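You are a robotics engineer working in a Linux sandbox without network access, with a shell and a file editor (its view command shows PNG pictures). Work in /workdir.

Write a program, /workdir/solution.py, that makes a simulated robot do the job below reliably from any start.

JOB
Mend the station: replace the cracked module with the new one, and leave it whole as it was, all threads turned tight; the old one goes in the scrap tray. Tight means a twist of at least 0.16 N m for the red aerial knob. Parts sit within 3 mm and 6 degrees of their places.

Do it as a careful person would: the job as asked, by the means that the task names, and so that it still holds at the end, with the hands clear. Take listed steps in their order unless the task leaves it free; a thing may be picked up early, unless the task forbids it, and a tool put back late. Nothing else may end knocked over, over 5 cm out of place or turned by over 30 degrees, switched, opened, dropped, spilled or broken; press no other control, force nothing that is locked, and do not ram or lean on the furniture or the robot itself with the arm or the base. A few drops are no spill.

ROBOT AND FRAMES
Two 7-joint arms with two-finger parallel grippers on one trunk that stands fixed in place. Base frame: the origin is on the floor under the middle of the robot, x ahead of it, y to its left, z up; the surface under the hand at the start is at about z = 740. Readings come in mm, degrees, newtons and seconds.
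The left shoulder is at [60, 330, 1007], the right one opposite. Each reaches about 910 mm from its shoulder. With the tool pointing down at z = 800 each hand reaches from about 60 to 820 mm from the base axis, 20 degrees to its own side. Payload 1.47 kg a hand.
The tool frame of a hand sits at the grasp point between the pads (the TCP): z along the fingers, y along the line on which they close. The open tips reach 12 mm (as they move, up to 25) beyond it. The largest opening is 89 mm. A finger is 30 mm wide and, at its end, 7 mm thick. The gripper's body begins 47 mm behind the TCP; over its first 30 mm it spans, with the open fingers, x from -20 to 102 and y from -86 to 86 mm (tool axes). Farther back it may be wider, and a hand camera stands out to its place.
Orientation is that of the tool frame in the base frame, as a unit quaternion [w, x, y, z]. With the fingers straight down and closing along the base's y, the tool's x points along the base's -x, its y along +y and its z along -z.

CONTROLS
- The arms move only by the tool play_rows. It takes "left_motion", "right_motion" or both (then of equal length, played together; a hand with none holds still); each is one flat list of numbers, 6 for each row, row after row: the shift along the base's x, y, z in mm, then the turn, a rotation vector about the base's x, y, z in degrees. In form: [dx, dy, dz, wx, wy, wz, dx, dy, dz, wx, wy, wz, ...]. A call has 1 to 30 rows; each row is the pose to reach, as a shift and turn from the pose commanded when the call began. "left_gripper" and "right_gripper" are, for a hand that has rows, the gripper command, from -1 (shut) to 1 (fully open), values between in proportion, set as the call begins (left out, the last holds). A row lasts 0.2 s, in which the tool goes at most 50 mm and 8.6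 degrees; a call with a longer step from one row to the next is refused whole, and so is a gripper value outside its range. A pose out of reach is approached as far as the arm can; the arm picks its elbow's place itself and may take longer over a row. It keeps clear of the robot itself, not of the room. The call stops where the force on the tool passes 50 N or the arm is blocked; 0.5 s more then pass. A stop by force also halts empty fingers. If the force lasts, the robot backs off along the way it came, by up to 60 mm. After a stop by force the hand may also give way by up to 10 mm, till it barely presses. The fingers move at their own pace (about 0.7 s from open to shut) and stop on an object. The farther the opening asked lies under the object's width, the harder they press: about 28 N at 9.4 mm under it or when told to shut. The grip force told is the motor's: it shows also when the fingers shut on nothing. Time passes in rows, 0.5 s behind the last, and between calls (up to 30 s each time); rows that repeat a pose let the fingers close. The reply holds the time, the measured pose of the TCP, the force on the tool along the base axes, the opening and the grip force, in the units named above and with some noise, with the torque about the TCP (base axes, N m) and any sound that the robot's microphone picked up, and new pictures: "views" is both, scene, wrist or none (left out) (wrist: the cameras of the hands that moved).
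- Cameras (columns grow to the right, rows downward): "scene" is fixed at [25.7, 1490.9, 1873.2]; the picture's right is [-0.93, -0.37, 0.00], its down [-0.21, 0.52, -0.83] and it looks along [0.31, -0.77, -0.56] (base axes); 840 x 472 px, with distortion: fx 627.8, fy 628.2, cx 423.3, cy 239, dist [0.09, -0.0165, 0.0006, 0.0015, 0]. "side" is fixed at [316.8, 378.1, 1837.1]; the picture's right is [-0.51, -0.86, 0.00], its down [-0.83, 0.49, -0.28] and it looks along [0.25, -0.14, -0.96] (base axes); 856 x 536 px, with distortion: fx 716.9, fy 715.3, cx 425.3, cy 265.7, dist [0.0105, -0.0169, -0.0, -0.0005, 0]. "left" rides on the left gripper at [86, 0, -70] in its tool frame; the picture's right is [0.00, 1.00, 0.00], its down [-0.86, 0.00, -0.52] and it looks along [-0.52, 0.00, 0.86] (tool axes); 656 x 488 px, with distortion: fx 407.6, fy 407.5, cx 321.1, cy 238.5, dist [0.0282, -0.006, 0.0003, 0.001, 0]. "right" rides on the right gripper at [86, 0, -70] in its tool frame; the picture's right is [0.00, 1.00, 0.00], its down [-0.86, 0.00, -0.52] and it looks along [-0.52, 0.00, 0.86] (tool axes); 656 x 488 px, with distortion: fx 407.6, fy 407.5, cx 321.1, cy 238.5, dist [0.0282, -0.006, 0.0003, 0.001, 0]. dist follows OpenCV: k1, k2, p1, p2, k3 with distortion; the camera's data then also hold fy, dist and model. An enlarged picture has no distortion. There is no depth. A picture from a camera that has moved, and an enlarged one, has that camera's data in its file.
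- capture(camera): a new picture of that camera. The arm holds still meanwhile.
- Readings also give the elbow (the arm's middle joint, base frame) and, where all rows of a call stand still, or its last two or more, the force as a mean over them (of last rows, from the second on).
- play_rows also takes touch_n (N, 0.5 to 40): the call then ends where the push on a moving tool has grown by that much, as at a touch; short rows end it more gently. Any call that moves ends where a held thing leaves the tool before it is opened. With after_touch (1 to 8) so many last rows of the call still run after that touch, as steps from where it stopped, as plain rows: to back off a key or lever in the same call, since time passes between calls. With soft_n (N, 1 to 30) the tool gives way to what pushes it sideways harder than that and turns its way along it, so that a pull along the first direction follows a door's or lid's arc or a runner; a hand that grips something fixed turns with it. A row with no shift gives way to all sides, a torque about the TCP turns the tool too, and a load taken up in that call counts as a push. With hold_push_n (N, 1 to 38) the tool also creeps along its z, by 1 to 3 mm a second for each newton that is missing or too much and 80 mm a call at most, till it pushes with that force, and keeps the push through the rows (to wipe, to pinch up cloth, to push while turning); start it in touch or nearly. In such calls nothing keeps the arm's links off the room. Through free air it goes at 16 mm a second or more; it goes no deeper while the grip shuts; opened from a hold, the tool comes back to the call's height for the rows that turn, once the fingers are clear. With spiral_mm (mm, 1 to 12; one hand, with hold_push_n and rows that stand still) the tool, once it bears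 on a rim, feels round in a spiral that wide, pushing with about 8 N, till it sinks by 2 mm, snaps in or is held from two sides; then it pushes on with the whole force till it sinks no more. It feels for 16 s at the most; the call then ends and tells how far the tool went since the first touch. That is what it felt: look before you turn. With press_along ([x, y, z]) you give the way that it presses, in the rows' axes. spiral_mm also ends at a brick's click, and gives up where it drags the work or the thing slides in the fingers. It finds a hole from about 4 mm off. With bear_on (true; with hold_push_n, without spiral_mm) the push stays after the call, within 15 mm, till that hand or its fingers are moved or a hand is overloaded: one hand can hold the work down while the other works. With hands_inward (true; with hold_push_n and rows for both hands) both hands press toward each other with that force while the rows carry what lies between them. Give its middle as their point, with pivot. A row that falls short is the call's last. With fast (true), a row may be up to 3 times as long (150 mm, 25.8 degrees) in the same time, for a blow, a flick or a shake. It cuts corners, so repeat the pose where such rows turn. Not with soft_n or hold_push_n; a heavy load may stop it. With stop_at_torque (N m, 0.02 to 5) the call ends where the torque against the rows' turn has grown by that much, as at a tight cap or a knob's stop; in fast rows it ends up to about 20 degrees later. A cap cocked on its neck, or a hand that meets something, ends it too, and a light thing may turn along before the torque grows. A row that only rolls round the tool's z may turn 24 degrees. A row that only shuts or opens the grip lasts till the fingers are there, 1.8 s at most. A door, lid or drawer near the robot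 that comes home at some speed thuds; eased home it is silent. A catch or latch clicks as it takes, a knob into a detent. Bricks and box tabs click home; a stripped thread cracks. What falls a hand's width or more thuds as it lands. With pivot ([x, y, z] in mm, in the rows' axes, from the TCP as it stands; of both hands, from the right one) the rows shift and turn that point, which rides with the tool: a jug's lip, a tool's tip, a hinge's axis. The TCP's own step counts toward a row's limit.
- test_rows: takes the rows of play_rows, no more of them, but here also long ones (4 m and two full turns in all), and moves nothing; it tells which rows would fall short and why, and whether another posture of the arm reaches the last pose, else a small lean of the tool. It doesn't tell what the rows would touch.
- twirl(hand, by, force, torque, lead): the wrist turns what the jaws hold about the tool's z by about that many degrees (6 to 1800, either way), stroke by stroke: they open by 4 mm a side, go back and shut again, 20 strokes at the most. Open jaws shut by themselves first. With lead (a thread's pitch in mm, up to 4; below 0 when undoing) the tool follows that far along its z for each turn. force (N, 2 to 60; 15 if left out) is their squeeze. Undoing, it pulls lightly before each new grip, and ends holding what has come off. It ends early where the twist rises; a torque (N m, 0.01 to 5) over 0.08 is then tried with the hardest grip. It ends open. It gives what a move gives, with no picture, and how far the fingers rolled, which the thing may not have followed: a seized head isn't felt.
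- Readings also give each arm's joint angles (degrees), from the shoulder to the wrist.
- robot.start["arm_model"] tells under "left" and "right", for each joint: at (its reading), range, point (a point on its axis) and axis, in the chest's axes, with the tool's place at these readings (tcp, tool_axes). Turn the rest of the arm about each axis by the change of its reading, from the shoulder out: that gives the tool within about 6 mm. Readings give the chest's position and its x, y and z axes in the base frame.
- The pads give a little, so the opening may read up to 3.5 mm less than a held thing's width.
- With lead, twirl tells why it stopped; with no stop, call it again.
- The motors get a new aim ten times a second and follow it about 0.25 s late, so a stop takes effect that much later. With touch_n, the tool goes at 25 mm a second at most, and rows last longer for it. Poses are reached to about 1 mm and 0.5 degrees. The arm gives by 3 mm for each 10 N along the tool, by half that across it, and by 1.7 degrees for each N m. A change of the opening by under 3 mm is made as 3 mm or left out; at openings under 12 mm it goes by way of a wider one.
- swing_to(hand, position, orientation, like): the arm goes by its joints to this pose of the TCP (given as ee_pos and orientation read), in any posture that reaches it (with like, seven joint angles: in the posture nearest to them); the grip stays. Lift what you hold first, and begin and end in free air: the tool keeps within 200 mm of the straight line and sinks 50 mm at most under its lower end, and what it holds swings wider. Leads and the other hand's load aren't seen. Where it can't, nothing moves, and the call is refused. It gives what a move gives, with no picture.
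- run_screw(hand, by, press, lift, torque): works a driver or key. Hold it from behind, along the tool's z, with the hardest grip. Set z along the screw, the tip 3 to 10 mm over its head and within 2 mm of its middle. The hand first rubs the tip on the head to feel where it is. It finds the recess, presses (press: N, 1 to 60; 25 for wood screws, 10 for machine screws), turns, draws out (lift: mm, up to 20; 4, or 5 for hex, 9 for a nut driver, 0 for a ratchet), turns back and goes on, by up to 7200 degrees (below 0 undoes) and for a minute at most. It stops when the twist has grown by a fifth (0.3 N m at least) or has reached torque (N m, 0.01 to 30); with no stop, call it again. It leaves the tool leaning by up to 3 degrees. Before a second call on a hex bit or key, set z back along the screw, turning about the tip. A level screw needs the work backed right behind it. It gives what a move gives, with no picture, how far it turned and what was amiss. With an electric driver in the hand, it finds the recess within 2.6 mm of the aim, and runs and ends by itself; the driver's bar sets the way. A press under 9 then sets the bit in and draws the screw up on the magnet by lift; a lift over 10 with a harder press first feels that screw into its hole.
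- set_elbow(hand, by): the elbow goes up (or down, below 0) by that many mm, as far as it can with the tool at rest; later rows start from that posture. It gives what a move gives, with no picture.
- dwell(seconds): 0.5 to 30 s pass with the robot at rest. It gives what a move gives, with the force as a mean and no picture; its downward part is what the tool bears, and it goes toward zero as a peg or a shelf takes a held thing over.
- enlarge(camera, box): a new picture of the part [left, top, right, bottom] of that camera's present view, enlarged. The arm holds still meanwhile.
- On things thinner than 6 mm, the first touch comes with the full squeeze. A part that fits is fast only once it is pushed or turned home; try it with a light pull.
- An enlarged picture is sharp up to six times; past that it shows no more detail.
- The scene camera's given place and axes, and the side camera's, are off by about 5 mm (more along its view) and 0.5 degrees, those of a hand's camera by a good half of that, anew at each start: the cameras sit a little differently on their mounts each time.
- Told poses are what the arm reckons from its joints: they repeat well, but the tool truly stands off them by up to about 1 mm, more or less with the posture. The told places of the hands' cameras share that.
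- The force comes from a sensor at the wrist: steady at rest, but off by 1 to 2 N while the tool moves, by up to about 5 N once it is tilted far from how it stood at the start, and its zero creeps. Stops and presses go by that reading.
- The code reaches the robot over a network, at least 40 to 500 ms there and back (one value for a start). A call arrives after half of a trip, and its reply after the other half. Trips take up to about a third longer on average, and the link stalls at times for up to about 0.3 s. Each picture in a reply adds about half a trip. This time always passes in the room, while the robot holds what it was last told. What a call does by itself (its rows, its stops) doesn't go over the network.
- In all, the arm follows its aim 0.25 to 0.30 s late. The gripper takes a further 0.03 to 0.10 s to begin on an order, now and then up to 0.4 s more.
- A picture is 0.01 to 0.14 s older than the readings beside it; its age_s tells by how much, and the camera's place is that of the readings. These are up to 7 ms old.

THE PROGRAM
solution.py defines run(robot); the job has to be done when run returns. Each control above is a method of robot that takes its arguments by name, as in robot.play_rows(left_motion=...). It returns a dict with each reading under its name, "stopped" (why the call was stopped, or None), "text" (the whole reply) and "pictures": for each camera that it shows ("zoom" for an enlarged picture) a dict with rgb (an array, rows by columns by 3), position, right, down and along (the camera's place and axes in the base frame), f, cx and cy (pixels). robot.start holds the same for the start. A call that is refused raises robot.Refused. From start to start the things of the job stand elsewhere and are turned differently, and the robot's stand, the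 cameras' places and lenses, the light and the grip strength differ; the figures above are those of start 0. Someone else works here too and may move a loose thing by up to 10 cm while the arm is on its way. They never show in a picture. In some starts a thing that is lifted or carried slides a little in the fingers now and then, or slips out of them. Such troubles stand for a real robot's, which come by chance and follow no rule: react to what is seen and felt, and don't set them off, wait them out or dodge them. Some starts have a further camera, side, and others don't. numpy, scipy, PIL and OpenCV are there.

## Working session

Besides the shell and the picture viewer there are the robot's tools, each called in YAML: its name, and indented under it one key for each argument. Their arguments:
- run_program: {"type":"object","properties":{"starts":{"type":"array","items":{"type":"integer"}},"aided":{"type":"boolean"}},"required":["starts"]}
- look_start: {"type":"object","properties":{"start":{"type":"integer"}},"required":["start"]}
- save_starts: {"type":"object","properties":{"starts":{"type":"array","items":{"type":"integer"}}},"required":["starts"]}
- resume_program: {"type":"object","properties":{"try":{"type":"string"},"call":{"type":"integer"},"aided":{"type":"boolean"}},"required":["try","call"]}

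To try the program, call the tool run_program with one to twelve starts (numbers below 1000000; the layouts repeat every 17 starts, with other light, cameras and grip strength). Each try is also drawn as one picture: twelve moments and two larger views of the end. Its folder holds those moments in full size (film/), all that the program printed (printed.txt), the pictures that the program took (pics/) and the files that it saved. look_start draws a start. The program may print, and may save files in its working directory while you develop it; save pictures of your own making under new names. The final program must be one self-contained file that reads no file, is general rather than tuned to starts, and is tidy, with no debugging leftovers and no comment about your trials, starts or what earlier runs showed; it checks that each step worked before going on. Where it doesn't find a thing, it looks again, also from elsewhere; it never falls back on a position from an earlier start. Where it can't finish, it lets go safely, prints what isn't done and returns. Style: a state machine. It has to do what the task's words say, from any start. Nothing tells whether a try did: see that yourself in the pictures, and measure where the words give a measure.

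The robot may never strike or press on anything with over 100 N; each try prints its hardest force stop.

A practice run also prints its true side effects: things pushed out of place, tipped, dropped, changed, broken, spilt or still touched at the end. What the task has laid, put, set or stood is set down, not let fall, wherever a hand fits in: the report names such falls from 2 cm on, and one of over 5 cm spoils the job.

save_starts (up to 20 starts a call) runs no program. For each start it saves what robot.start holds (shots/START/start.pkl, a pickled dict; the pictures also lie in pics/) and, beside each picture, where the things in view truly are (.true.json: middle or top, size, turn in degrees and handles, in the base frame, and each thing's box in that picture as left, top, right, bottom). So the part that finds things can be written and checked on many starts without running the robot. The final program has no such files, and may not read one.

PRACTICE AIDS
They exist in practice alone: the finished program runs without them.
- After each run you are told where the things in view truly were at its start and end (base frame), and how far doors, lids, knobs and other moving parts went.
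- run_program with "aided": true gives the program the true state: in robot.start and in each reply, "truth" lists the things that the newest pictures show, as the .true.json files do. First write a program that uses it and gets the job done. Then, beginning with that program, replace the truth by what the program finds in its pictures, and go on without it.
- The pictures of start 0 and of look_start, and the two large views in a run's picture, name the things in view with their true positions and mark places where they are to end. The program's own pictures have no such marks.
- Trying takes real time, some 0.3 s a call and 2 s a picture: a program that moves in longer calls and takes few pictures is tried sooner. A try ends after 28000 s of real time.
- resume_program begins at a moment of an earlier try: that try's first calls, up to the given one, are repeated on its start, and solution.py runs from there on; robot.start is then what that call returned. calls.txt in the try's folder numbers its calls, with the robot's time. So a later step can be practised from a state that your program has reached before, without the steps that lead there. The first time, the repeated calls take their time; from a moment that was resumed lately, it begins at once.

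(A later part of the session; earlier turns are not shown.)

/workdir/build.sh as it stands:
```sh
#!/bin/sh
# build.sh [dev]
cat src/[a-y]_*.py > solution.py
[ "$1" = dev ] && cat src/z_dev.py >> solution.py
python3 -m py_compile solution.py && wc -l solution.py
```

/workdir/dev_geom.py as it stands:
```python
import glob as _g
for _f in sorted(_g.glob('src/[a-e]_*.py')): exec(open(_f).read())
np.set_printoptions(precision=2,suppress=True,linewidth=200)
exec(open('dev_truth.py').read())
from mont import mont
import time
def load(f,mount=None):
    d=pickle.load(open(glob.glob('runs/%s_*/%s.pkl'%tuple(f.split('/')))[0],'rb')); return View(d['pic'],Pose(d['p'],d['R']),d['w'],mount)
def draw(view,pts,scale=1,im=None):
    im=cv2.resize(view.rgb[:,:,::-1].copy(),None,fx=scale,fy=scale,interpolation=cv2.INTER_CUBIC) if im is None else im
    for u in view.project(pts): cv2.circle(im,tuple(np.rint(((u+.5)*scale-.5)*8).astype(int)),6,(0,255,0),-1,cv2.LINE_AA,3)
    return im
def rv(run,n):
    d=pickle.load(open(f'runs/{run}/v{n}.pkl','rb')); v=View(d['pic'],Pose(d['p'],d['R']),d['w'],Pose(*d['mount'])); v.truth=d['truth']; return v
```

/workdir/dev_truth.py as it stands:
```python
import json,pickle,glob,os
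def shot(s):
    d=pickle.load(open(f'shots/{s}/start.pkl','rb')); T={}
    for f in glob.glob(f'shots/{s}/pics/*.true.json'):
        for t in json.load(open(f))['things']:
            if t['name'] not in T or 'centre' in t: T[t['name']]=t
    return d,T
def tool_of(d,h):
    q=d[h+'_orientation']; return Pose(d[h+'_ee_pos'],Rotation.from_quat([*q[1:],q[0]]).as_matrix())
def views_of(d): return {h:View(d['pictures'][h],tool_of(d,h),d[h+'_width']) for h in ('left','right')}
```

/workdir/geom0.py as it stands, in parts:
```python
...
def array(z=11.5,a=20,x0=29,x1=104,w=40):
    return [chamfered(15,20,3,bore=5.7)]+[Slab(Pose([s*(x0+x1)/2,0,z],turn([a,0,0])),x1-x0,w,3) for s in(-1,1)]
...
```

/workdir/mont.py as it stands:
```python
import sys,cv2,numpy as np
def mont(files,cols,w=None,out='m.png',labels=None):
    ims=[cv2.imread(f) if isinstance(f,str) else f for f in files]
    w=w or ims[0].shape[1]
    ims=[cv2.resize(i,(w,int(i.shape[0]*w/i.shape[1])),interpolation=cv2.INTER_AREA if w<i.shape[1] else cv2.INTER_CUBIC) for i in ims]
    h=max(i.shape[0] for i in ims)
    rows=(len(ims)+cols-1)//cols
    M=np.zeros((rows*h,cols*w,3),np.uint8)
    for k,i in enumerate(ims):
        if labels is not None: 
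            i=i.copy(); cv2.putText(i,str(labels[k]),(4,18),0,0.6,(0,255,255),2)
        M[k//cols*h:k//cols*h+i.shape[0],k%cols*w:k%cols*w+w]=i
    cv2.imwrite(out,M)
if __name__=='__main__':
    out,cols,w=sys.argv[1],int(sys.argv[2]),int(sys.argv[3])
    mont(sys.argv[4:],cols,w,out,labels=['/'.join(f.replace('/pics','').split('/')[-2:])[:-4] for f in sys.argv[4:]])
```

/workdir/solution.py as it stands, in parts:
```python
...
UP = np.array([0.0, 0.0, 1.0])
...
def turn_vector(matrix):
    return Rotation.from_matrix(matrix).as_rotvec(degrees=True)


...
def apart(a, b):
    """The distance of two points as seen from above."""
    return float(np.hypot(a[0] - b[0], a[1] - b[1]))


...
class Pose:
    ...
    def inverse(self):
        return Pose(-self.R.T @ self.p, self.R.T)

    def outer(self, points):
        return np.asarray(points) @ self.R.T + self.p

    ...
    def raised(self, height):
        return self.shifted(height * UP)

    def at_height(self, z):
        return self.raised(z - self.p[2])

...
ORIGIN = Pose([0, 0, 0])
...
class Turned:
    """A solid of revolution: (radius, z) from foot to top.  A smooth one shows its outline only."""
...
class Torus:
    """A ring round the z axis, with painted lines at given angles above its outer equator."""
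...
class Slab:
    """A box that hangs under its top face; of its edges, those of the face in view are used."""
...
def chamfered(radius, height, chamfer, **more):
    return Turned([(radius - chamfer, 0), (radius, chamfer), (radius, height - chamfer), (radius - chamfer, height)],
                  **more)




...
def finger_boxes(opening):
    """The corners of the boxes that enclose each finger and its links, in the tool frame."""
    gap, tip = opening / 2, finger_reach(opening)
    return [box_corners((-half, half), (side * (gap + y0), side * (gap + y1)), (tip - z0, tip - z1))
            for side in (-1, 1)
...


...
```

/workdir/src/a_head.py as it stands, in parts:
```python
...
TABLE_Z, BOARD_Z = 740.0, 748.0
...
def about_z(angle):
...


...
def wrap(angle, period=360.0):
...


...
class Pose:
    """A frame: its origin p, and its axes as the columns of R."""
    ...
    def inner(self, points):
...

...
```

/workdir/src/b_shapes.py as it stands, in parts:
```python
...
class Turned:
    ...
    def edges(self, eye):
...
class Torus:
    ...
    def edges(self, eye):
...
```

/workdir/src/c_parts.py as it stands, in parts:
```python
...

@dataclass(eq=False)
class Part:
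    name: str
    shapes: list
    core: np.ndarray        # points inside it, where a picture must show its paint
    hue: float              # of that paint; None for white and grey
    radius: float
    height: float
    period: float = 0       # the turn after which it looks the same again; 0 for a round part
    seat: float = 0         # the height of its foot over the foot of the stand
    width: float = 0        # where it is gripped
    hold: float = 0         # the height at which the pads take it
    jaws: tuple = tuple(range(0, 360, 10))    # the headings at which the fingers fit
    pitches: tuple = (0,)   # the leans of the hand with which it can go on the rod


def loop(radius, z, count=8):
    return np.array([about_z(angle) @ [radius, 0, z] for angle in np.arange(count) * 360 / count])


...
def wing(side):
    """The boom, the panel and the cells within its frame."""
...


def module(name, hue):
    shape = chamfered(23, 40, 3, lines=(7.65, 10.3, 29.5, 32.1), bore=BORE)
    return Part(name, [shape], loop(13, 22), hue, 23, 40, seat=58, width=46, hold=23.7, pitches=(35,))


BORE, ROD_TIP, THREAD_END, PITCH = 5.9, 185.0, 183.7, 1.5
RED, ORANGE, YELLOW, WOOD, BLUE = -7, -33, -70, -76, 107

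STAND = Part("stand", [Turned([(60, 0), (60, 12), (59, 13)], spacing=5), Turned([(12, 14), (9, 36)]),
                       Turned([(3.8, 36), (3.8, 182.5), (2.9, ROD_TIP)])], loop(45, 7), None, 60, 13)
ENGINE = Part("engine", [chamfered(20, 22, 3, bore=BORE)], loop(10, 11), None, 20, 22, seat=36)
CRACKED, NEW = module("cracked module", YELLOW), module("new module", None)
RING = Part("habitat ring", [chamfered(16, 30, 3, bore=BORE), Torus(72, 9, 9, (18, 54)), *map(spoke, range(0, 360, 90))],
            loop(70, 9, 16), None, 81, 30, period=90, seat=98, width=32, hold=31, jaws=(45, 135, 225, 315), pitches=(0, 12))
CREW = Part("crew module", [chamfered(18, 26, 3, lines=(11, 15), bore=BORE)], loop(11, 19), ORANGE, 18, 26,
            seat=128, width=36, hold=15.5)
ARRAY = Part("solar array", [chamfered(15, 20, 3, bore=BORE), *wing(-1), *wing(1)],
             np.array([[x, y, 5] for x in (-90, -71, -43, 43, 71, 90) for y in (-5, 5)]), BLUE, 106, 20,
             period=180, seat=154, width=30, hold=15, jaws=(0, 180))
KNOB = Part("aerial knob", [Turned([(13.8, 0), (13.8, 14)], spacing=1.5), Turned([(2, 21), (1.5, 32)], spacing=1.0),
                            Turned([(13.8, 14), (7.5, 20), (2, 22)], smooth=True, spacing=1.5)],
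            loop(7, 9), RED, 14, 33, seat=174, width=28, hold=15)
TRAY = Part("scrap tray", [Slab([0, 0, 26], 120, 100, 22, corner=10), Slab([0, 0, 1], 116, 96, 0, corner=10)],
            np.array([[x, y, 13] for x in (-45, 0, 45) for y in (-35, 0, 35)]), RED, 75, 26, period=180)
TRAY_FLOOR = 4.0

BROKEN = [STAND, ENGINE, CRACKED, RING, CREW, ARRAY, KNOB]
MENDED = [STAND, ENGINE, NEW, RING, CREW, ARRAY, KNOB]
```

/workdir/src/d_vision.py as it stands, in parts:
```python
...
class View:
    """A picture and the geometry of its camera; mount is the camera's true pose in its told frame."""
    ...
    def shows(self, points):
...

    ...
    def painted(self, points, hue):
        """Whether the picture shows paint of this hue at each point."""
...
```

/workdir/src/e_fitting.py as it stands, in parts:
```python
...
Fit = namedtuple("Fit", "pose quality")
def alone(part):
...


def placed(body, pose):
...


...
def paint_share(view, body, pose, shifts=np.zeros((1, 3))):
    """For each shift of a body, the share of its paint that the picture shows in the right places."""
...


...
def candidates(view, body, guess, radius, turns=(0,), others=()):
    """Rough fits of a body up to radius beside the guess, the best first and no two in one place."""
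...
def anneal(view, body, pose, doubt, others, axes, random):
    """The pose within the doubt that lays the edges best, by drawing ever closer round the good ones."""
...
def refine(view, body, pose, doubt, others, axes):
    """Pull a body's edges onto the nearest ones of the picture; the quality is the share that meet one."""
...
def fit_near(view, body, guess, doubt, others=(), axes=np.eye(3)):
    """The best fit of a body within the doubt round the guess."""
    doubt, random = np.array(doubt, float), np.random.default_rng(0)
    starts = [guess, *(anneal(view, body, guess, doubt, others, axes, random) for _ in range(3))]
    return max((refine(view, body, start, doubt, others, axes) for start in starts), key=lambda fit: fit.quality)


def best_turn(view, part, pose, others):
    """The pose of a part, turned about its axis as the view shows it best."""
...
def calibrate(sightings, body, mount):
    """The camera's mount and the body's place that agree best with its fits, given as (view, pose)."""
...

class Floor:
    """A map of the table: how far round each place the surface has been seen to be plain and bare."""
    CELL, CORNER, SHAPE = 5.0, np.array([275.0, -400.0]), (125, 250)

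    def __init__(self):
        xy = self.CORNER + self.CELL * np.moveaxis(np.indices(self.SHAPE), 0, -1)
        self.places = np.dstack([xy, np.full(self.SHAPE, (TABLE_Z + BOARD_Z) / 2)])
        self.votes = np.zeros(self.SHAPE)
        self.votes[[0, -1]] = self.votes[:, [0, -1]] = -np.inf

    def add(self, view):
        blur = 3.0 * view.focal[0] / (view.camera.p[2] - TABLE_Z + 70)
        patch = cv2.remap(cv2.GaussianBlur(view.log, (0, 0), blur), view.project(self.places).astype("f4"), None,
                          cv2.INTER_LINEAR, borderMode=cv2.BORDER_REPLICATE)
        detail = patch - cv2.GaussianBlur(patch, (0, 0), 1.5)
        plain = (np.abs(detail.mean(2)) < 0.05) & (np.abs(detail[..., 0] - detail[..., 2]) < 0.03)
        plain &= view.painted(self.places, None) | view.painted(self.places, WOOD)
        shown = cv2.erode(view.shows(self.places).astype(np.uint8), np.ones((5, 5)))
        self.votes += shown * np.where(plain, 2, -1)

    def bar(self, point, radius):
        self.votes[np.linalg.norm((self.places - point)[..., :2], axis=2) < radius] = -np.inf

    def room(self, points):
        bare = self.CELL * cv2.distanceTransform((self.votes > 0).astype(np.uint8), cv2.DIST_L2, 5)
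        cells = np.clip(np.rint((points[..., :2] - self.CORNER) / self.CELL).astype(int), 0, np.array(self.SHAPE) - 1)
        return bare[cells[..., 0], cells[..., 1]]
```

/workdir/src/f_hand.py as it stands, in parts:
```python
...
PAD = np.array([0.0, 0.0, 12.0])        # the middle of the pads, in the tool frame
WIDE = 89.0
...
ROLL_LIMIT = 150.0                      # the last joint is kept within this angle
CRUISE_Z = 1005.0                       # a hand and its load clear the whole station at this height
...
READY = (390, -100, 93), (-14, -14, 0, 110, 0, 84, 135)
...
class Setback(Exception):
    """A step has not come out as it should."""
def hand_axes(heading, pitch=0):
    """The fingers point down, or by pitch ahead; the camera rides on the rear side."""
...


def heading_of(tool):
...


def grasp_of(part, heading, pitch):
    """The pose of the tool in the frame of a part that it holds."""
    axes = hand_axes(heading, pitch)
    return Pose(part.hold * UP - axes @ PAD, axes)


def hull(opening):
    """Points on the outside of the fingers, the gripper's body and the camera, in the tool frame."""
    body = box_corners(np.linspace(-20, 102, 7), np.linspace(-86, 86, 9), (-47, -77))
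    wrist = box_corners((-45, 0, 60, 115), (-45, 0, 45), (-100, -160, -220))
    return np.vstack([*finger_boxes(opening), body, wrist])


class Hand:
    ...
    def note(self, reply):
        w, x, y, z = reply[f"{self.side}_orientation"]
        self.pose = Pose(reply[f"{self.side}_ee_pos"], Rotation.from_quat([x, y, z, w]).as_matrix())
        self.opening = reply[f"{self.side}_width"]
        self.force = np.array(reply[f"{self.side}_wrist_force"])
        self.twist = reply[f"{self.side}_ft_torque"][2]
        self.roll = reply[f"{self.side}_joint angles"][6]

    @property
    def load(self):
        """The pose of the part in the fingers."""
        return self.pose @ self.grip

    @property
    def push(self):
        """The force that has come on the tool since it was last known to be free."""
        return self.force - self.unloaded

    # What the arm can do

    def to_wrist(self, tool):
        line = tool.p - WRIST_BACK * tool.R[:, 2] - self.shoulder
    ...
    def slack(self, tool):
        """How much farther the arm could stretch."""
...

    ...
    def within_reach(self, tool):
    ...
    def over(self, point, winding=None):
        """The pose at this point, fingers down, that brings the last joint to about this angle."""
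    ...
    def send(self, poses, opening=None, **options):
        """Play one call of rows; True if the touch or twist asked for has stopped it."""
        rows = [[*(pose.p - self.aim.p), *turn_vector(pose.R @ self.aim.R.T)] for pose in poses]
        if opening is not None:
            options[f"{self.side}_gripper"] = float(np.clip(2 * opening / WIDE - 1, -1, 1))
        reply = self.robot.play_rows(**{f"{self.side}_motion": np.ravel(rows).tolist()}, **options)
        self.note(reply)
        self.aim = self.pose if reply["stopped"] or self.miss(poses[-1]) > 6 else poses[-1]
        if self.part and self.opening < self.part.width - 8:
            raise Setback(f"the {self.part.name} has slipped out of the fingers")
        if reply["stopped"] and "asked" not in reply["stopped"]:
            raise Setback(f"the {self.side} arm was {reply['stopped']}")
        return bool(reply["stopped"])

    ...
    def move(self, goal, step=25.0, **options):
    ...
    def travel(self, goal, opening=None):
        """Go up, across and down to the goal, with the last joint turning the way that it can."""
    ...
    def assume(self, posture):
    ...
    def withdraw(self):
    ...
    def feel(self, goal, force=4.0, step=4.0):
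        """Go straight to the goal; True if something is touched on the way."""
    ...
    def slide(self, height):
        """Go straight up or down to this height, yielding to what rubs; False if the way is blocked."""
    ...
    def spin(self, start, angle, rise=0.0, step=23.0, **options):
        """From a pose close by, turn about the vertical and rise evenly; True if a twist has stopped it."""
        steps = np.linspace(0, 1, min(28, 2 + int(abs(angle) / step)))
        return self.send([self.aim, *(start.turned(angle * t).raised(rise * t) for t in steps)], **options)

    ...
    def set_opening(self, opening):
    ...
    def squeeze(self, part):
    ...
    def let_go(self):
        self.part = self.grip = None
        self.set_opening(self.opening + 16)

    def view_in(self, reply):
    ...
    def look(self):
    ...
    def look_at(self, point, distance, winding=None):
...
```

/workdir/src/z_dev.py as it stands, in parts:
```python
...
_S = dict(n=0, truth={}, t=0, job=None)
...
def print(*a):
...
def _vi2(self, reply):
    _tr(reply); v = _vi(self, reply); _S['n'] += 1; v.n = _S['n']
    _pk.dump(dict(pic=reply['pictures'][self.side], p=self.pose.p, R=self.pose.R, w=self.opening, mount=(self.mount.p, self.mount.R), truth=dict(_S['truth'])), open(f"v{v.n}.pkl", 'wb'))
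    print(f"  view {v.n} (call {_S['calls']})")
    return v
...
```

View /workdir/v/fl.png

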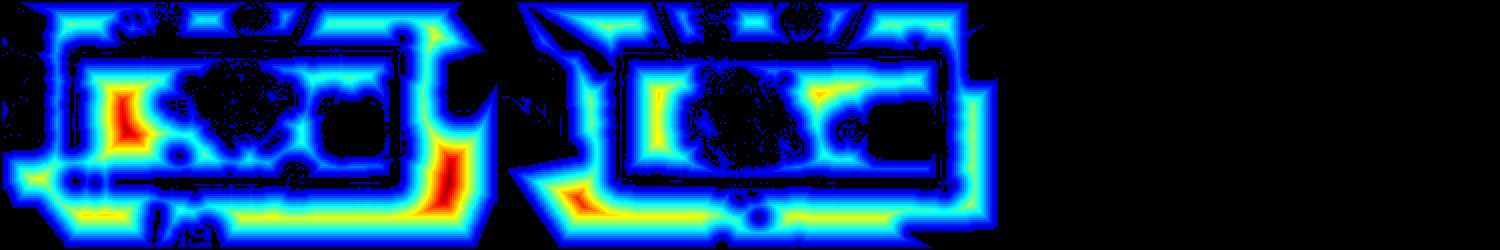

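```bash
cd /workdir && python3 - <<'EOF'
p='src/e_fitting.py';s=open(p).read()
a=s.index('class Floor');
s=s[:a]+'''class Floor:
    """A map of the table: where the board lies, and where board and table have been seen to be bare."""
    CELL, CORNER, SHAPE = 5.0, np.array([275.0, -500.0]), (130, 280)

    def __init__(self):
        xy = self.CORNER + self.CELL * np.moveaxis(np.indices(self.SHAPE), 0, -1)
        self.places = np.dstack([xy, np.full(self.SHAPE, (TABLE_Z + BOARD_Z) / 2)])
        self.votes = {hue: np.zeros(self.SHAPE, "f4") for hue in (WOOD, None)}
        self.barred = np.pad(np.zeros(np.array(self.SHAPE) - 2, bool), 1, constant_values=True)
        self.board = self.bare = None

    def add(self, view):
        for hue, votes in self.votes.items():
            votes += view.shows(self.places) * np.where(view.painted(self.places, hue), 2, -1)
        wood, grey = (cv2.medianBlur(np.sign(votes), 5) for votes in self.votes.values())
        self.board = self.find_board(wood)
        inset = self.inset(self.board.inner(self.places))
        bare = np.where(inset > 0, grey > 0, wood > 0) & (np.abs(inset) > self.CELL) & ~self.barred
        bare &= self.board.inner(self.places)[..., 0] < BOARD_HALF[0]
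        self.bare = self.CELL * cv2.distanceTransform(bare.astype(np.uint8), cv2.DIST_L2, 5)

    @staticmethod
    def inset(points):
        """How far points, given in the board's frame, lie inside its edges."""
        return np.min(BOARD_HALF - np.abs(points[..., :2]), -1)

    def find_board(self, wood):
        """The pose of the rectangle that has wood just outside its edges and none just inside."""
        offsets, fits = self.CELL * np.moveaxis(np.mgrid[-55:56, -92:93, :1], 0, -1)[:, :, 0], []
        for angle in np.arange(-12, 12.1, 0.75):
            inset = self.inset(offsets @ about_z(angle))
            scores = cv2.filter2D(wood, -1, -np.sign(inset) * (np.abs(inset) < 25), borderType=cv2.BORDER_CONSTANT)
            fits.append(Fit(Pose(self.places.reshape(-1, 3)[scores.argmax()], about_z(angle)), scores.max()))
        return max(fits, key=lambda fit: fit.quality).pose

    def bar(self, point, radius):
        distances = np.linalg.norm((self.places - point)[..., :2], axis=2)
        self.barred |= distances < radius
        self.bare = np.minimum(self.bare, distances - radius)

    def room(self, points):
        """How far round each point the surface is bare and level."""
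        cells = np.clip(np.rint((points[..., :2] - self.CORNER) / self.CELL).astype(int), 0, np.array(self.SHAPE) - 1)
        return self.bare[cells[..., 0], cells[..., 1]]

    def height(self, point):
        return BOARD_Z if self.inset(self.board.inner(point)) > 0 else TABLE_Z

    def before_leaflet(self, points):
        """How far points are in front of the leaflet, which leans back from the board's far edge."""
        return BOARD_HALF[0] - self.board.inner(points)[..., 0] + 0.4 * (points[..., 2] - BOARD_Z)


'''
open(p,'w').write(s)
p='src/c_parts.py';s=open(p).read()
s=s.replace("TRAY_FLOOR = 4.0\n","TRAY_FLOOR = 4.0\nBOARD_HALF = np.array([160.0, 400.0])\n")
open(p,'w').write(s)
EOF
cat > dev_floor.py <<'EOF'
exec(open('dev_geom.py').read())
import sys
t=[]
for s in range(37):
    F=Floor();st=pickle.load(open(f'shots/{s}/start.pkl','rb'));t0=time.time()
    for side in ('left','right'):
        w,x,y,z=st[side+'_orientation'];F.add(View(st['pictures'][side],Pose(st[side+'_ee_pos'],Rotation.from_quat([x,y,z,w]).as_matrix()),89))
    T={}
    for f in glob.glob(f'shots/{s}/**/*.true.json',recursive=True):
        j=json.load(open(f));j=j if isinstance(j,list) else j.get('things',j.get('truth'))
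        for e in j:
            if 'centre' in e:T[e['name']]=e
    b=T.get('station board');l=T.get('station leaflet')
    print(s,F.board.p[:2],round(F.board.yaw,1),b and (F.board.p[:2]-b['centre'][:2],round(wrap(F.board.yaw-b['yaw'],90),1),b.get('size')),l and F.board.inner(l['centre']).round(),round(time.time()-t0,1))
    b=F.bare
    im=cv2.applyColorMap(np.clip(b*2,0,255).astype('u1'),cv2.COLORMAP_JET);im[b==0]=0
    if s<18:t.append(im[::-1,::-1])
cv2.imwrite('v/fl.png',np.vstack([np.hstack(t[i:i+3]) for i in range(0,len(t),3)]))
EOF
python3 dev_floor.py
```

```text
0 [605. 260.] -0.8 None None 0.4
1 [600. 145.] 0.8 None None 0.3
2 [595. 275.] 2.2 (array([ 0., -4.]), 0.2, [800.0, 320.0, 8.0]) None 0.3
3 [640. 175.] 3.0 None None 0.3
4 [590. 125.] -0.8 None None 0.3
5 [645. 175.] -0.8 None None 0.3
6 [650. 115.] 2.2 None None 0.3
7 [735.  50.] 2.2 None None 0.3
8 [605. 245.] 2.2 None None 0.3
9 [690. 205.] -3.7 None None 0.3
10 [610.  95.] 0.8 None None 0.3
11 [645. 100.] 0.8 None None 0.3
12 [605. 140.] 0.8 None None 0.3
13 [610.  30.] 0.8 (array([1., 0.]), 0.8, [800.0, 320.0, 8.0]) None 0.3
14 [665. 105.] -0.8 None None 0.3
15 [650.  60.] 0.8 None None 0.3
16 [660. 105.] 0.8 None None 0.3
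17 [600. 260.] 0.8 None None 0.3
18 [605. 140.] -0.8 None None 0.3
19 [595. 280.] 2.2 None None 0.3
20 [645. 170.] 3.0 None None 0.3
21 [590. 120.] -0.8 None None 0.3
22 [650. 180.] -2.2 None None 0.3
23 [645. 110.] 2.2 None None 0.3
24 [740.  45.] 2.2 None None 0.3
25 [605. 245.] 1.5 (array([5., 1.]), -0.5, [800.0, 320.0, 8.0]) None 0.3
26 [690. 205.] -3.0 None None 0.3
27 [610. 100.] 0.8 None None 0.3
28 [650. 100.] 0.8 None None 0.3
29 [600. 145.] -0.8 None None 0.3
30 [610.  30.] 0.8 None None 0.3
31 [660.  95.] 0.8 None None 0.3
32 [650.  65.] 0.8 None None 0.3
33 [660. 100.] 0.8 None None 0.3
34 [600. 260.] 1.5 None None 0.3
35 [600. 145.] -0.8 (array([-5., -1.]), 0.2, [800.0, 320.0, 8.0]) None 0.3
36 [590. 280.] 2.2 None None 0.3
```

View /workdir/v/fl.png

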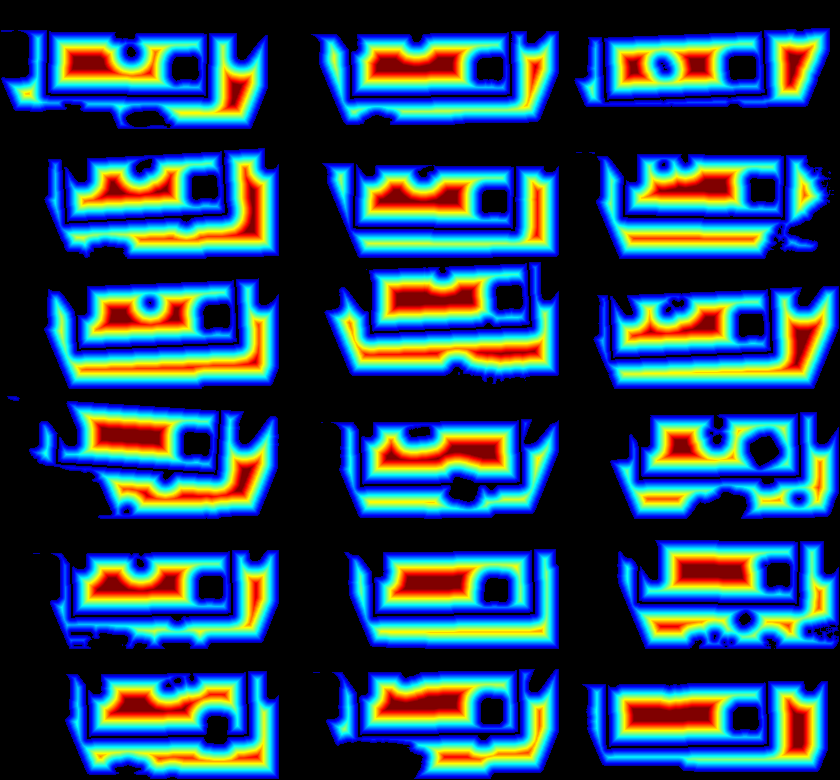

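```bash
cd /workdir && python3 - <<'EOF'
p='src/c_parts.py';s=open(p).read()
a=s.index('@dataclass');b=s.index('def loop')
s=s[:a]+'''@dataclass(eq=False)
class Part:
    name: str
    shapes: list
    core: np.ndarray        # points inside it, where a picture must show its paint
    hue: float              # of that paint; None for white and grey
    height: float
    cover: list             # circles that cover it as seen from above: x, y, radius
    period: float = 0       # the turn after which it looks the same again; 0 for a round part
    seat: float = 0         # the height of its foot over the foot of the stand
    width: float = 0        # where it is gripped
    hold: float = 0         # the height at which the pads take it
    jaws: tuple = tuple(range(0, 360, 10))    # the headings at which the fingers fit
    pitch: float = 0        # the lean of the hand that keeps its palm off the rod


'''+s[b:]
a=s.index('def module');b=s.index('TRAY_FLOOR')
s=s[:a]+'''def module(name, hue):
    shape = chamfered(23, 40, 3, lines=(7.65, 10.3, 29.5, 32.1), bore=BORE)
    return Part(name, [shape], loop(13, 22), hue, 40, [(0, 0, 23)], seat=58, width=46, hold=26, pitch=35)


BORE, ROD_TIP, THREAD_END, PITCH = 5.9, 185.0, 183.7, 1.5
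RED, ORANGE, YELLOW, WOOD, BLUE = -7, -33, -70, -76, 107

STAND = Part("stand", [Turned([(60, 0), (60, 12), (59, 13)], spacing=5), Turned([(12, 14), (9, 36)]),
                       Turned([(3.8, 36), (3.8, 182.5), (2.9, ROD_TIP)])],
             loop(45, 7), None, 13, [(0, 0, 60)])
ENGINE = Part("engine", [chamfered(20, 22, 3, bore=BORE)], loop(10, 11), None, 22, [(0, 0, 20)], seat=36)
CRACKED, NEW = module("cracked module", YELLOW), module("new module", None)
RING = Part("habitat ring",
            [chamfered(16, 30, 3, bore=BORE), Torus(72, 9, 9, (18, 54)), *map(spoke, range(0, 360, 90))],
            loop(70, 9, 16), None, 30, [(0, 0, 81)],
            period=90, seat=98, width=32, hold=27, jaws=(45, 135, 225, 315), pitch=30)
CREW = Part("crew module", [chamfered(18, 26, 3, lines=(11, 15), bore=BORE)], loop(11, 19), ORANGE, 26, [(0, 0, 18)],
            seat=128, width=36, hold=15.5)
ARRAY = Part("solar array", [chamfered(15, 20, 3, bore=BORE), *wing(-1), *wing(1)],
             np.array([[x, y, 5] for x in (-90, -71, -43, 43, 71, 90) for y in (-5, 5)]), BLUE, 20,
             [(x, 0, 26) for x in (-86, -55, -20, 20, 55, 86)],
             period=180, seat=154, width=30, hold=15, jaws=(15, 165, 195, 345))
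KNOB = Part("aerial knob", [Turned([(13.8, 0), (13.8, 14)], spacing=1.5), Turned([(2, 21), (1.5, 32)], spacing=1.0),
                            Turned([(13.8, 14), (7.5, 20), (2, 22)], smooth=True, spacing=1.5)],
            loop(7, 9), RED, 33, [(0, 0, 14)], seat=174, width=28, hold=15)
TRAY = Part("scrap tray", [Slab([0, 0, 26], 120, 100, 22, corner=10), Slab([0, 0, 1], 116, 96, 0, corner=10)],
            np.array([[x, y, 13] for x in (-45, 0, 45) for y in (-35, 0, 35)]), RED, 26,
            [(x, y, 36) for x in (-32, 0, 32) for y in (-22, 22)], period=180)
'''+s[b:]
open(p,'w').write(s)

p='src/e_fitting.py';s=open(p).read()
s=s.replace('''    def height(self, point):
        return BOARD_Z if self.inset(self.board.inner(point)) > 0 else TABLE_Z''','''    def height(self, points):
        return np.where(self.inset(self.board.inner(points)) > 0, BOARD_Z, TABLE_Z)''')
s=s.replace('''    starts = [guess, *(anneal(view, body, guess, doubt, others, axes, random) for _ in range(3))]
    return max((refine(view, body, start, doubt, others, axes) for start in starts), key=lambda fit: fit.quality)
''','''    plain = refine(view, body, guess, doubt, others, axes)
    starts = [anneal(view, body, guess, doubt, others, axes, random) for _ in range(3)]
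    best = max((refine(view, body, start, doubt, others, axes) for start in starts), key=lambda fit: fit.quality)
    return best if best.quality > plain.quality + 0.015 else plain
''')
open(p,'w').write(s)

p='src/f_hand.py';s=open(p).read()
s=s.replace("return Pose(part.hold * UP - axes @ PAD, axes)","return Pose((part.hold - pitch / 15) * UP - axes @ PAD, axes)")
s=s.replace("return self.send([self.aim, *(start.turned(angle * t).raised(rise * t) for t in steps)], **options)",
 "return self.send([self.aim, start, *(start.turned(angle * t).raised(rise * t) for t in steps)], **options)")
s=s.replace('''        if self.part and self.opening < self.part.width - 8:
            raise Setback(f"the {self.part.name} has slipped out of the fingers")''','''        if self.part and not self.holding:
            raise Setback(f"the {self.part.name} has slipped out of the fingers")''')
s=s.replace('''    @property
    def push(self):''','''    @property
    def holding(self):
        return self.part is not None and self.opening > self.part.width - 8

    @property
    def push(self):''')
open(p,'w').write(s)
EOF
cat > src/g_plan.py <<'EOF'
# ----------------------------------------------------------------------------- what is known of the table

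HOVER = 55.0                            # how high over its goal a hand stops to look
CLEAR = 12.0                            # how far over the rod's tip a part is free of it
WALL_Y = -400.0                         # a hand never goes farther to the right


class Table:
    """Where the things are.  Parts on the stand are in stack, in its frame; the others in loose."""

    def __init__(self):
        self.stand = None
        self.stack = {part: Pose(part.seat * UP) for part in BROKEN}
        self.loose = {}
        self.home_yaw = {}              # how the parts that show a turn belong on the stand
        self.floor = Floor()

    @property
    def top(self):
        return list(self.stack)[-1]

    @property
    def tip_z(self):
        return self.stand.p[2] + ROD_TIP

    def station(self, without=None):
        return [(part, place) for part, place in self.stack.items() if part is not without]

    def solids(self, without):
        """The shapes that may hide the given part."""
        return placed(self.station(without), self.stand)

    def pose(self, part):
        return self.stand @ self.stack[part] if part in self.stack else self.loose[part]

    def set_yaw(self, part, yaw):
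        self.stack[part] = Pose(self.stack[part].p, about_z(yaw))

    def sits_right(self, part):
        place = self.stack[part]
        twisted = part.period and abs(wrap(place.yaw - self.home_yaw[part], part.period)) > 3.5
        return part is KNOB or (abs(place.p[2] - part.seat) < 2.5 and not twisted)

    def is_sound(self):
        """Whether the station is right as far as it is built."""
        return all(part is wanted and self.sits_right(part) for part, wanted in zip(self.stack, MENDED))

    def on_the_rod(self, pose):
        return apart(pose.p, self.stand.p) < 12 and pose.p[2] < self.tip_z + CLEAR - 3

    def in_the_tray(self, part):
        if not {part, TRAY} <= set(self.loose):
            return False
        middle = self.loose[TRAY].inner(self.loose[part].outer(part.height / 2 * UP))
        return bool(np.all(np.abs(middle) < [45, 35, 35]))

    def posts(self, *without):
        """Everything but the given parts as upright cylinders: x, y, radius, top."""
        posts = [] if STAND in without else [[*self.stand.p[:2], 4.0, self.tip_z]]
        for part in (part for part in [*self.stack, *self.loose] if part not in without):
            pose, half = self.pose(part), part.height / 2
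            upright, aslant = np.abs(pose.R[2, 2]), np.hypot(*pose.R[:2, 2])
            for x, y, radius in part.cover:
                middle = pose.outer([x, y, half])
                posts.append([*middle[:2], np.hypot(radius, half * aslant), middle[2] + half * upright + radius * aslant])
        return np.array(posts)

    def clearance(self, tool, opening, *without):
        """How near a hand at this pose comes to the room and to things other than the given ones."""
        fingers, rest = (tool.outer(points) for points in hull(opening))
        points, posts = np.vstack([fingers, rest]), self.posts(*without)
        if np.any(fingers[:, 2] < self.floor.height(fingers) - 1.5):
            return -1.0
        beside = np.linalg.norm(points[:, None, :2] - posts[:, :2], axis=2) - posts[:, 2]
        return min(np.maximum(beside, points[:, None, 2] - posts[:, 3]).min(), self.floor.before_leaflet(points).min(),
                   np.min(rest[:, 2] - self.floor.height(rest)), points[:, 1].min() - WALL_Y)

    def free_spots(self, part, yaws, near, shoulder):
        """Poses on bare ground with room for the part, the handiest first."""
        places, posts, spots = self.floor.places[::3, ::3].reshape(-1, 3), self.posts(part), []
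        circles = np.array([*part.cover, (0, 0, 36)], float)
        cost = np.linalg.norm((places - near)[:, :2], axis=1)
        cost += 2 * np.maximum(np.linalg.norm((places - shoulder)[:, :2], axis=1) - 600, 0)
        for point, radius in self.kept_free(part, near, shoulder):
            cost += 3 * np.maximum(radius + circles[:, 2].max() - np.linalg.norm((places - point)[:, :2], axis=1), 0)
        for i, yaw in enumerate(yaws):
            middles = places[:, None, :2] + circles[:, :2] @ about_z(yaw)[:2, :2].T
            gaps = np.linalg.norm(middles[:, :, None] - posts[:, :2], axis=3) - posts[:, 2]
            room = np.min(np.minimum(self.floor.room(middles) - 3, gaps.min(2) - 12) - circles[:, 2], 1)
            costs = cost + 6 * np.maximum(20 - room, 0) + 30 * (i > 0)
            spots += [(costs[k], Pose(places[k], about_z(yaw))) for k in np.flatnonzero(room >= 0)]
        spots.sort(key=lambda spot: spot[0])
        return [pose.at_height(self.floor.height(pose.p)) for _, pose in spots]

    def kept_free(self, part, near, shoulder):
        """Circles in which the part would be in the way later on."""
        circles = [(self.loose[thing].p, 125) for thing in (NEW, TRAY) if thing in self.loose and thing is not part]
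        if part is not RING and CRACKED in self.stack and RING in self.stack:
            circles += [(spot.p, 130) for spot in self.free_spots(RING, [0], near, shoulder)[:1]]
        return circles


# ----------------------------------------------------------------------------- choosing grasps and places

Aim = namedtuple("Aim", "pose lift turns inside")   # lift: how far the part must go straight up from there
Choice = namedtuple("Choice", "ease value")
EASY = 20.0


def any_turn(period=0):
    return sorted(wrap(np.arange(0, 360, period or 15)), key=abs)


def ease_at(table, hand, part, tool, aim):
    """The least of the margins that a hand has at a pose; below zero it won't do."""
    ease = min(hand.slack(tool) - 4, hand.slack(tool.raised(aim.lift)) - 4, ROLL_LIMIT - abs(hand.winding(tool)), EASY)
    return min(ease, 3 * (table.clearance(tool, part.width + 20, part, *aim.inside) - 3)) if ease > -5 else ease


def best_placing(table, hand, part, grasp, aim):
    """The turn of the part at an aim that suits the hand best; it is turned no more than need be."""
    best = Choice(-np.inf, None)
    for angle in aim.turns:
        pose = aim.pose @ ORIGIN.turned(angle)
        ease = ease_at(table, hand, part, pose @ grasp, aim)
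        merit = ease - (angle != 0) * np.clip(ease / 2, 0, 8)
        if merit > best.ease:
            best = Choice(merit, pose)
        if ease >= EASY:
            break
    return best


def best_grasp(table, hand, part, pitch, *aims):
    """The grasp with which a hand does best at all the aims, or None."""
    best = Choice(-np.inf, None)
    for heading in part.jaws:
        grasp = grasp_of(part, heading, pitch)
        bother = abs(hand.winding(aims[0].pose @ grasp) - hand.roll) / 100
        ease = EASY
        for aim in aims:
            if ease > 0 and ease - bother > best.ease:
                ease = min(ease, best_placing(table, hand, part, grasp, aim).ease)
        if ease > 0 and ease - bother > best.ease:
            best = Choice(ease - bother, grasp)
    return best.value


EOF
rm src/g_job.py
cat > src/h_job.py <<'EOF'
# ----------------------------------------------------------------------------- the state machine

MOST_SETBACKS = 14
NUDGE = 130.0                           # how far from its last place a thing is looked for
GOOD_FIT = 0.5
LOOKOUTS = (420, 250), (430, -30), (400, 480)
STROKE = 305.0                          # how far the knob is turned with one grip
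LIGHT, HEAVY = 2.5, 4.0                 # how far the hand is pressed down on the knob
TWISTS = (0.27, 3), (0.27, 4), (0.21, 5), (0.19, 6)     # tries at tightening: N m, and degrees a row


def turns_of(part, step):
    """The turns under which a part has to be looked for."""
    return np.arange(0, part.period or 1, step)


def doubt_of(part, shift, height, lean, yaw):
    return shift, shift, height, lean, lean, yaw if part.period else 0


class Job:
    """Each state is a method that returns the next state, or None at the end."""

    def __init__(self, robot):
        self.robot = robot
        self.left, self.right = Hand(robot, "left"), Hand(robot, "right")
        self.hand = self.left               # the one at work; the other one rests
        self.part = None                    # the one being dealt with
        self.table = Table()
        self.unsure = {STAND, NEW, TRAY}    # things to be looked for before going on
        self.scrapped = self.tight = False
        self.setbacks = 0

    def run(self):
        state = self.survey
        while state:
            try:
                state = state()
            except (Setback, self.robot.Refused) as trouble:
                print(f"Setback in {state.__name__}: {trouble}")
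                self.setbacks += 1
                if state == self.give_up:
                    return
                state = self.recover if self.setbacks <= MOST_SETBACKS else self.give_up

    # Deciding

    def choose(self):
        table = self.table
        if STAND in self.unsure:
            return self.measure_station
        if self.unsure:
            self.part = max(self.unsure, key=lambda part: part.name)
            return self.find_part
        if not table.is_sound():
            self.part = table.top
            return self.unscrew if self.part is KNOB else self.take_off
        if not self.scrapped:
            self.part = CRACKED
            return self.fetch_for_tray
        if len(table.stack) < len(MENDED):
            self.part = MENDED[len(table.stack)]
            return self.fetch_for_rod
        self.part = KNOB
        return self.inspect if self.tight else self.screw_on

    def here(self, part):
        """The aim of taking a part where it is."""
        pose = self.table.pose(part)
        if part in self.table.stack:
            return Aim(pose, self.table.tip_z + CLEAR - pose.p[2], [0], tuple(self.table.stack))
        return Aim(pose, HOVER, [0], (TRAY,) if self.table.in_the_tray(part) else ())

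    def on_rod(self, part):
        pose = self.table.stand.raised(part.seat).turned(self.table.home_yaw.get(part, 0))
        return Aim(pose, ROD_TIP + CLEAR - part.seat, any_turn(part.period), tuple(self.table.stack))

    def in_tray(self):
        return Aim(Pose(self.table.loose[TRAY].outer(TRAY_FLOOR * UP)), HOVER, any_turn(), (TRAY,))

    def use(self, hand):
        if hand is not self.hand:
            self.hand.withdraw()
            self.hand = hand
            hand.assume(READY)
        return hand

    # Looking

    def survey(self):
        """Get a first idea of the table from the pictures at the start."""
        views = [hand.view_in(self.robot.start) for hand in (self.left, self.right)]
        for view in views:
            self.table.floor.add(view)
        for pose in self.glimpse(views, self.table.station(), turns_of(ARRAY, 20))[:1]:
            self.table.stand = Pose(pose.p)
        for part in (NEW, TRAY):
            for pose in self.glimpse(views, alone(part), turns_of(part, 15))[:1]:
                self.table.loose[part] = pose
        self.right.withdraw()
        return self.choose

    @staticmethod
    def glimpse(views, body, turns):
        """The likeliest places of a body anywhere on the table."""
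        fits = [fit for view in views for fit in candidates(view, body, Pose([600, 100, BOARD_Z]), 480, turns)]
        return [fit.pose for fit in sorted(fits, key=lambda fit: -fit.quality)[:2]]

    def guesses(self, last, body, turns):
        """Places to look closely at: the last known one, then those that views from elsewhere suggest."""
        if last:
            yield last
        for x, y in LOOKOUTS:
            for winding in (-140, 140):
                view = self.use(self.left).look_at(np.array([x, y, TABLE_Z]), 400, winding)
                self.table.floor.add(view)
                yield from self.glimpse([view], body, turns)

    def look_down_on(self, point, winding=None):
        """A view of a point from as close as the hand can safely come."""
        hand, distance = self.use(self.left), 150
        while distance < 290 and self.table.clearance(hand.within_reach(hand.over(point + distance * UP, winding)), WIDE) < 25:
            distance += 20
        return hand.look_at(point, distance, winding)

    def recognise(self, view, part, guess, doubt):
        """The pose of a loose part, if the view shows it at the guess or a little way off."""
        body, others = alone(part), self.table.solids(part)
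        fit = fit_near(view, body, guess, doubt, others)
        if fit.quality >= GOOD_FIT + 0.2 and paint_share(view, body, fit.pose)[0] >= 0.5:
            return fit.pose
        rough = candidates(view, body, Pose(guess.p).at_height(BOARD_Z - 3), NUDGE, turns_of(part, 10), others)
        fits = [fit, *(fit_near(view, body, pose, doubt_of(part, 10, 6, 22, 8), others) for pose, _ in rough[:3])]
        fits = [fit for fit in fits if fit.quality >= GOOD_FIT and paint_share(view, body, fit.pose)[0] >= 0.3]
        return max(fits, key=lambda fit: fit.quality).pose if fits else None

    def find_part(self):
        part, table = self.part, self.table
        for guess in self.guesses(table.loose.pop(part, None), alone(part), turns_of(part, 15)):
            view = self.look_down_on(guess.p)
            table.floor.add(view)
            pose = self.recognise(view, part, guess, doubt_of(part, 12, 6, 22, 10))
            if pose:
                table.loose[part] = pose
                self.unsure.remove(part)
                self.scrapped = table.in_the_tray(CRACKED)
                return self.choose
        raise Setback(f"the {part.name} is not to be found")

    def fit_seated(self, view, part, stand, height=2, yaw=5):
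        """The fit of one part of the station."""
        others = placed(self.table.station(part), stand)
        return fit_near(view, alone(part), stand @ self.table.stack[part], doubt_of(part, 0.7, height, 0, yaw), others)

    def sight_station(self, view, guess):
        """The stand's pose if this view shows it near the guess; the turns of its parts are noted."""
        table, before = self.table, dict(self.table.stack)
        turns = turns_of(ARRAY, 20) if ARRAY in table.stack else [0]
        for pose, _ in candidates(view, table.station(), guess.at_height(BOARD_Z), NUDGE, turns)[:2]:
            stand = fit_near(view, table.station(ARRAY), Pose(pose.p), (8, 8, 6, 0.5, 0.5, 0)).pose
            for part in (part for part in reversed(before) if part.period):
                turned = best_turn(view, part, stand @ before[part], placed(table.station(part), stand))
                table.set_yaw(part, turned.yaw)
                table.set_yaw(part, self.fit_seated(view, part, stand).pose.yaw)
            fit = fit_near(view, table.station(), stand, (2, 2, 2, 0.5, 0.5, 0))
            if fit.quality >= GOOD_FIT:
                return fit.pose
            table.stack = dict(before)
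        return None

    def measure_station(self):
        """Look at the station from all round, which gives its place and the camera's true mount."""
        table, hand = self.table, self.left
        ring_before = table.stack.get(RING)
        for guess in self.guesses(table.stand, table.station(), turns_of(ARRAY, 20)):
            stand = self.sight_station(self.use(hand).look_at(guess.p, 290), guess)
            if stand:
                break
        else:
            raise Setback("the station is not to be found")
        sightings = []
        for winding in np.copysign(1, hand.roll) * np.array([135, 45, -45, -135]):
            view = hand.look_at(stand.at_height(BOARD_Z).p, 265, winding)
            table.floor.add(view)
            fit = fit_near(view, table.station(), stand, (12, 12, 3, 0.5, 0.5, 0))
            if fit.quality >= GOOD_FIT:
                sightings.append((view, fit.pose))
        if len(sightings) < 3:
            raise Setback("the station does not show clearly")
        hand.mount, table.stand = calibrate(sightings, table.station(), hand.mount)
        for part in (part for part in table.stack if part.period):
            yaw = table.stack[part].yaw
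            yaw += np.median([wrap(self.fit_seated(view, part, table.stand).pose.yaw - yaw) for view, _ in sightings])
            table.set_yaw(part, yaw)
        if not table.home_yaw:
            table.home_yaw = {part: table.stack[part].yaw for part in (RING, ARRAY)}
        elif ring_before:
            drift = wrap(table.stack[RING].yaw - ring_before.yaw, RING.period)
            table.home_yaw = {part: yaw + drift for part, yaw in table.home_yaw.items()}
        self.unsure.remove(STAND)
        return self.choose

    def check_station(self, view):
        """Make sure that the stand is where it was measured, and follow it if it has crept."""
        table = self.table
        held = placed(alone(self.hand.part), self.hand.load) if self.hand.part else []
        fit = fit_near(view, table.station(), table.stand, (8, 8, 0, 0, 0, 0), held)
        if fit.quality < GOOD_FIT:
            self.unsure.add(STAND)
            raise Setback("the station is not as it was")
        if apart(fit.pose.p, table.stand.p) > 1.2:
            table.stand = fit.pose

    def check_grip(self, view):
        """Measure how the part sits in the fingers; False if that can't be seen."""
        hand, fits = self.hand, []
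        for shift, lean in ((9, 15), (16, 40)):
            doubt = shift, 2.5, shift, 3, lean, 10 if hand.part.period else 0
            fits.append(fit_near(view, alone(hand.part), hand.load, doubt, axes=hand.pose.R))
            if fits[-1].quality >= GOOD_FIT + 0.15:
                break
        fit = max(fits, key=lambda fit: fit.quality)
        if fit.quality >= GOOD_FIT:
            hand.grip = hand.pose.inverse() @ fit.pose
        return fit.quality >= GOOD_FIT

    # Taking things up

    def reach_for(self, part, grasp):
        """Put the open fingers round a part; False if it turns out to be somewhere else."""
        hand, table = self.hand, self.table
        expected = table.pose(part)
        height = table.tip_z + 35 - (expected @ grasp).p[2] if part in table.stack else 0
        hand.travel((expected @ grasp).raised(max(HOVER, height)), opening=WIDE)
        view = hand.look()
        if part in table.stack:
            self.check_station(view)
        else:
            pose = self.recognise(view, part, expected, doubt_of(part, 10, 2, 3, 8))
            if not pose:
                self.unsure.add(part)
                raise Setback(f"the {part.name} is not where it was")
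            table.loose[part] = pose
            if apart(pose.p, expected.p) > 12 or np.linalg.norm(turn_vector(pose.R @ expected.R.T)) > 15:
                return False
        goal = table.pose(part) @ grasp
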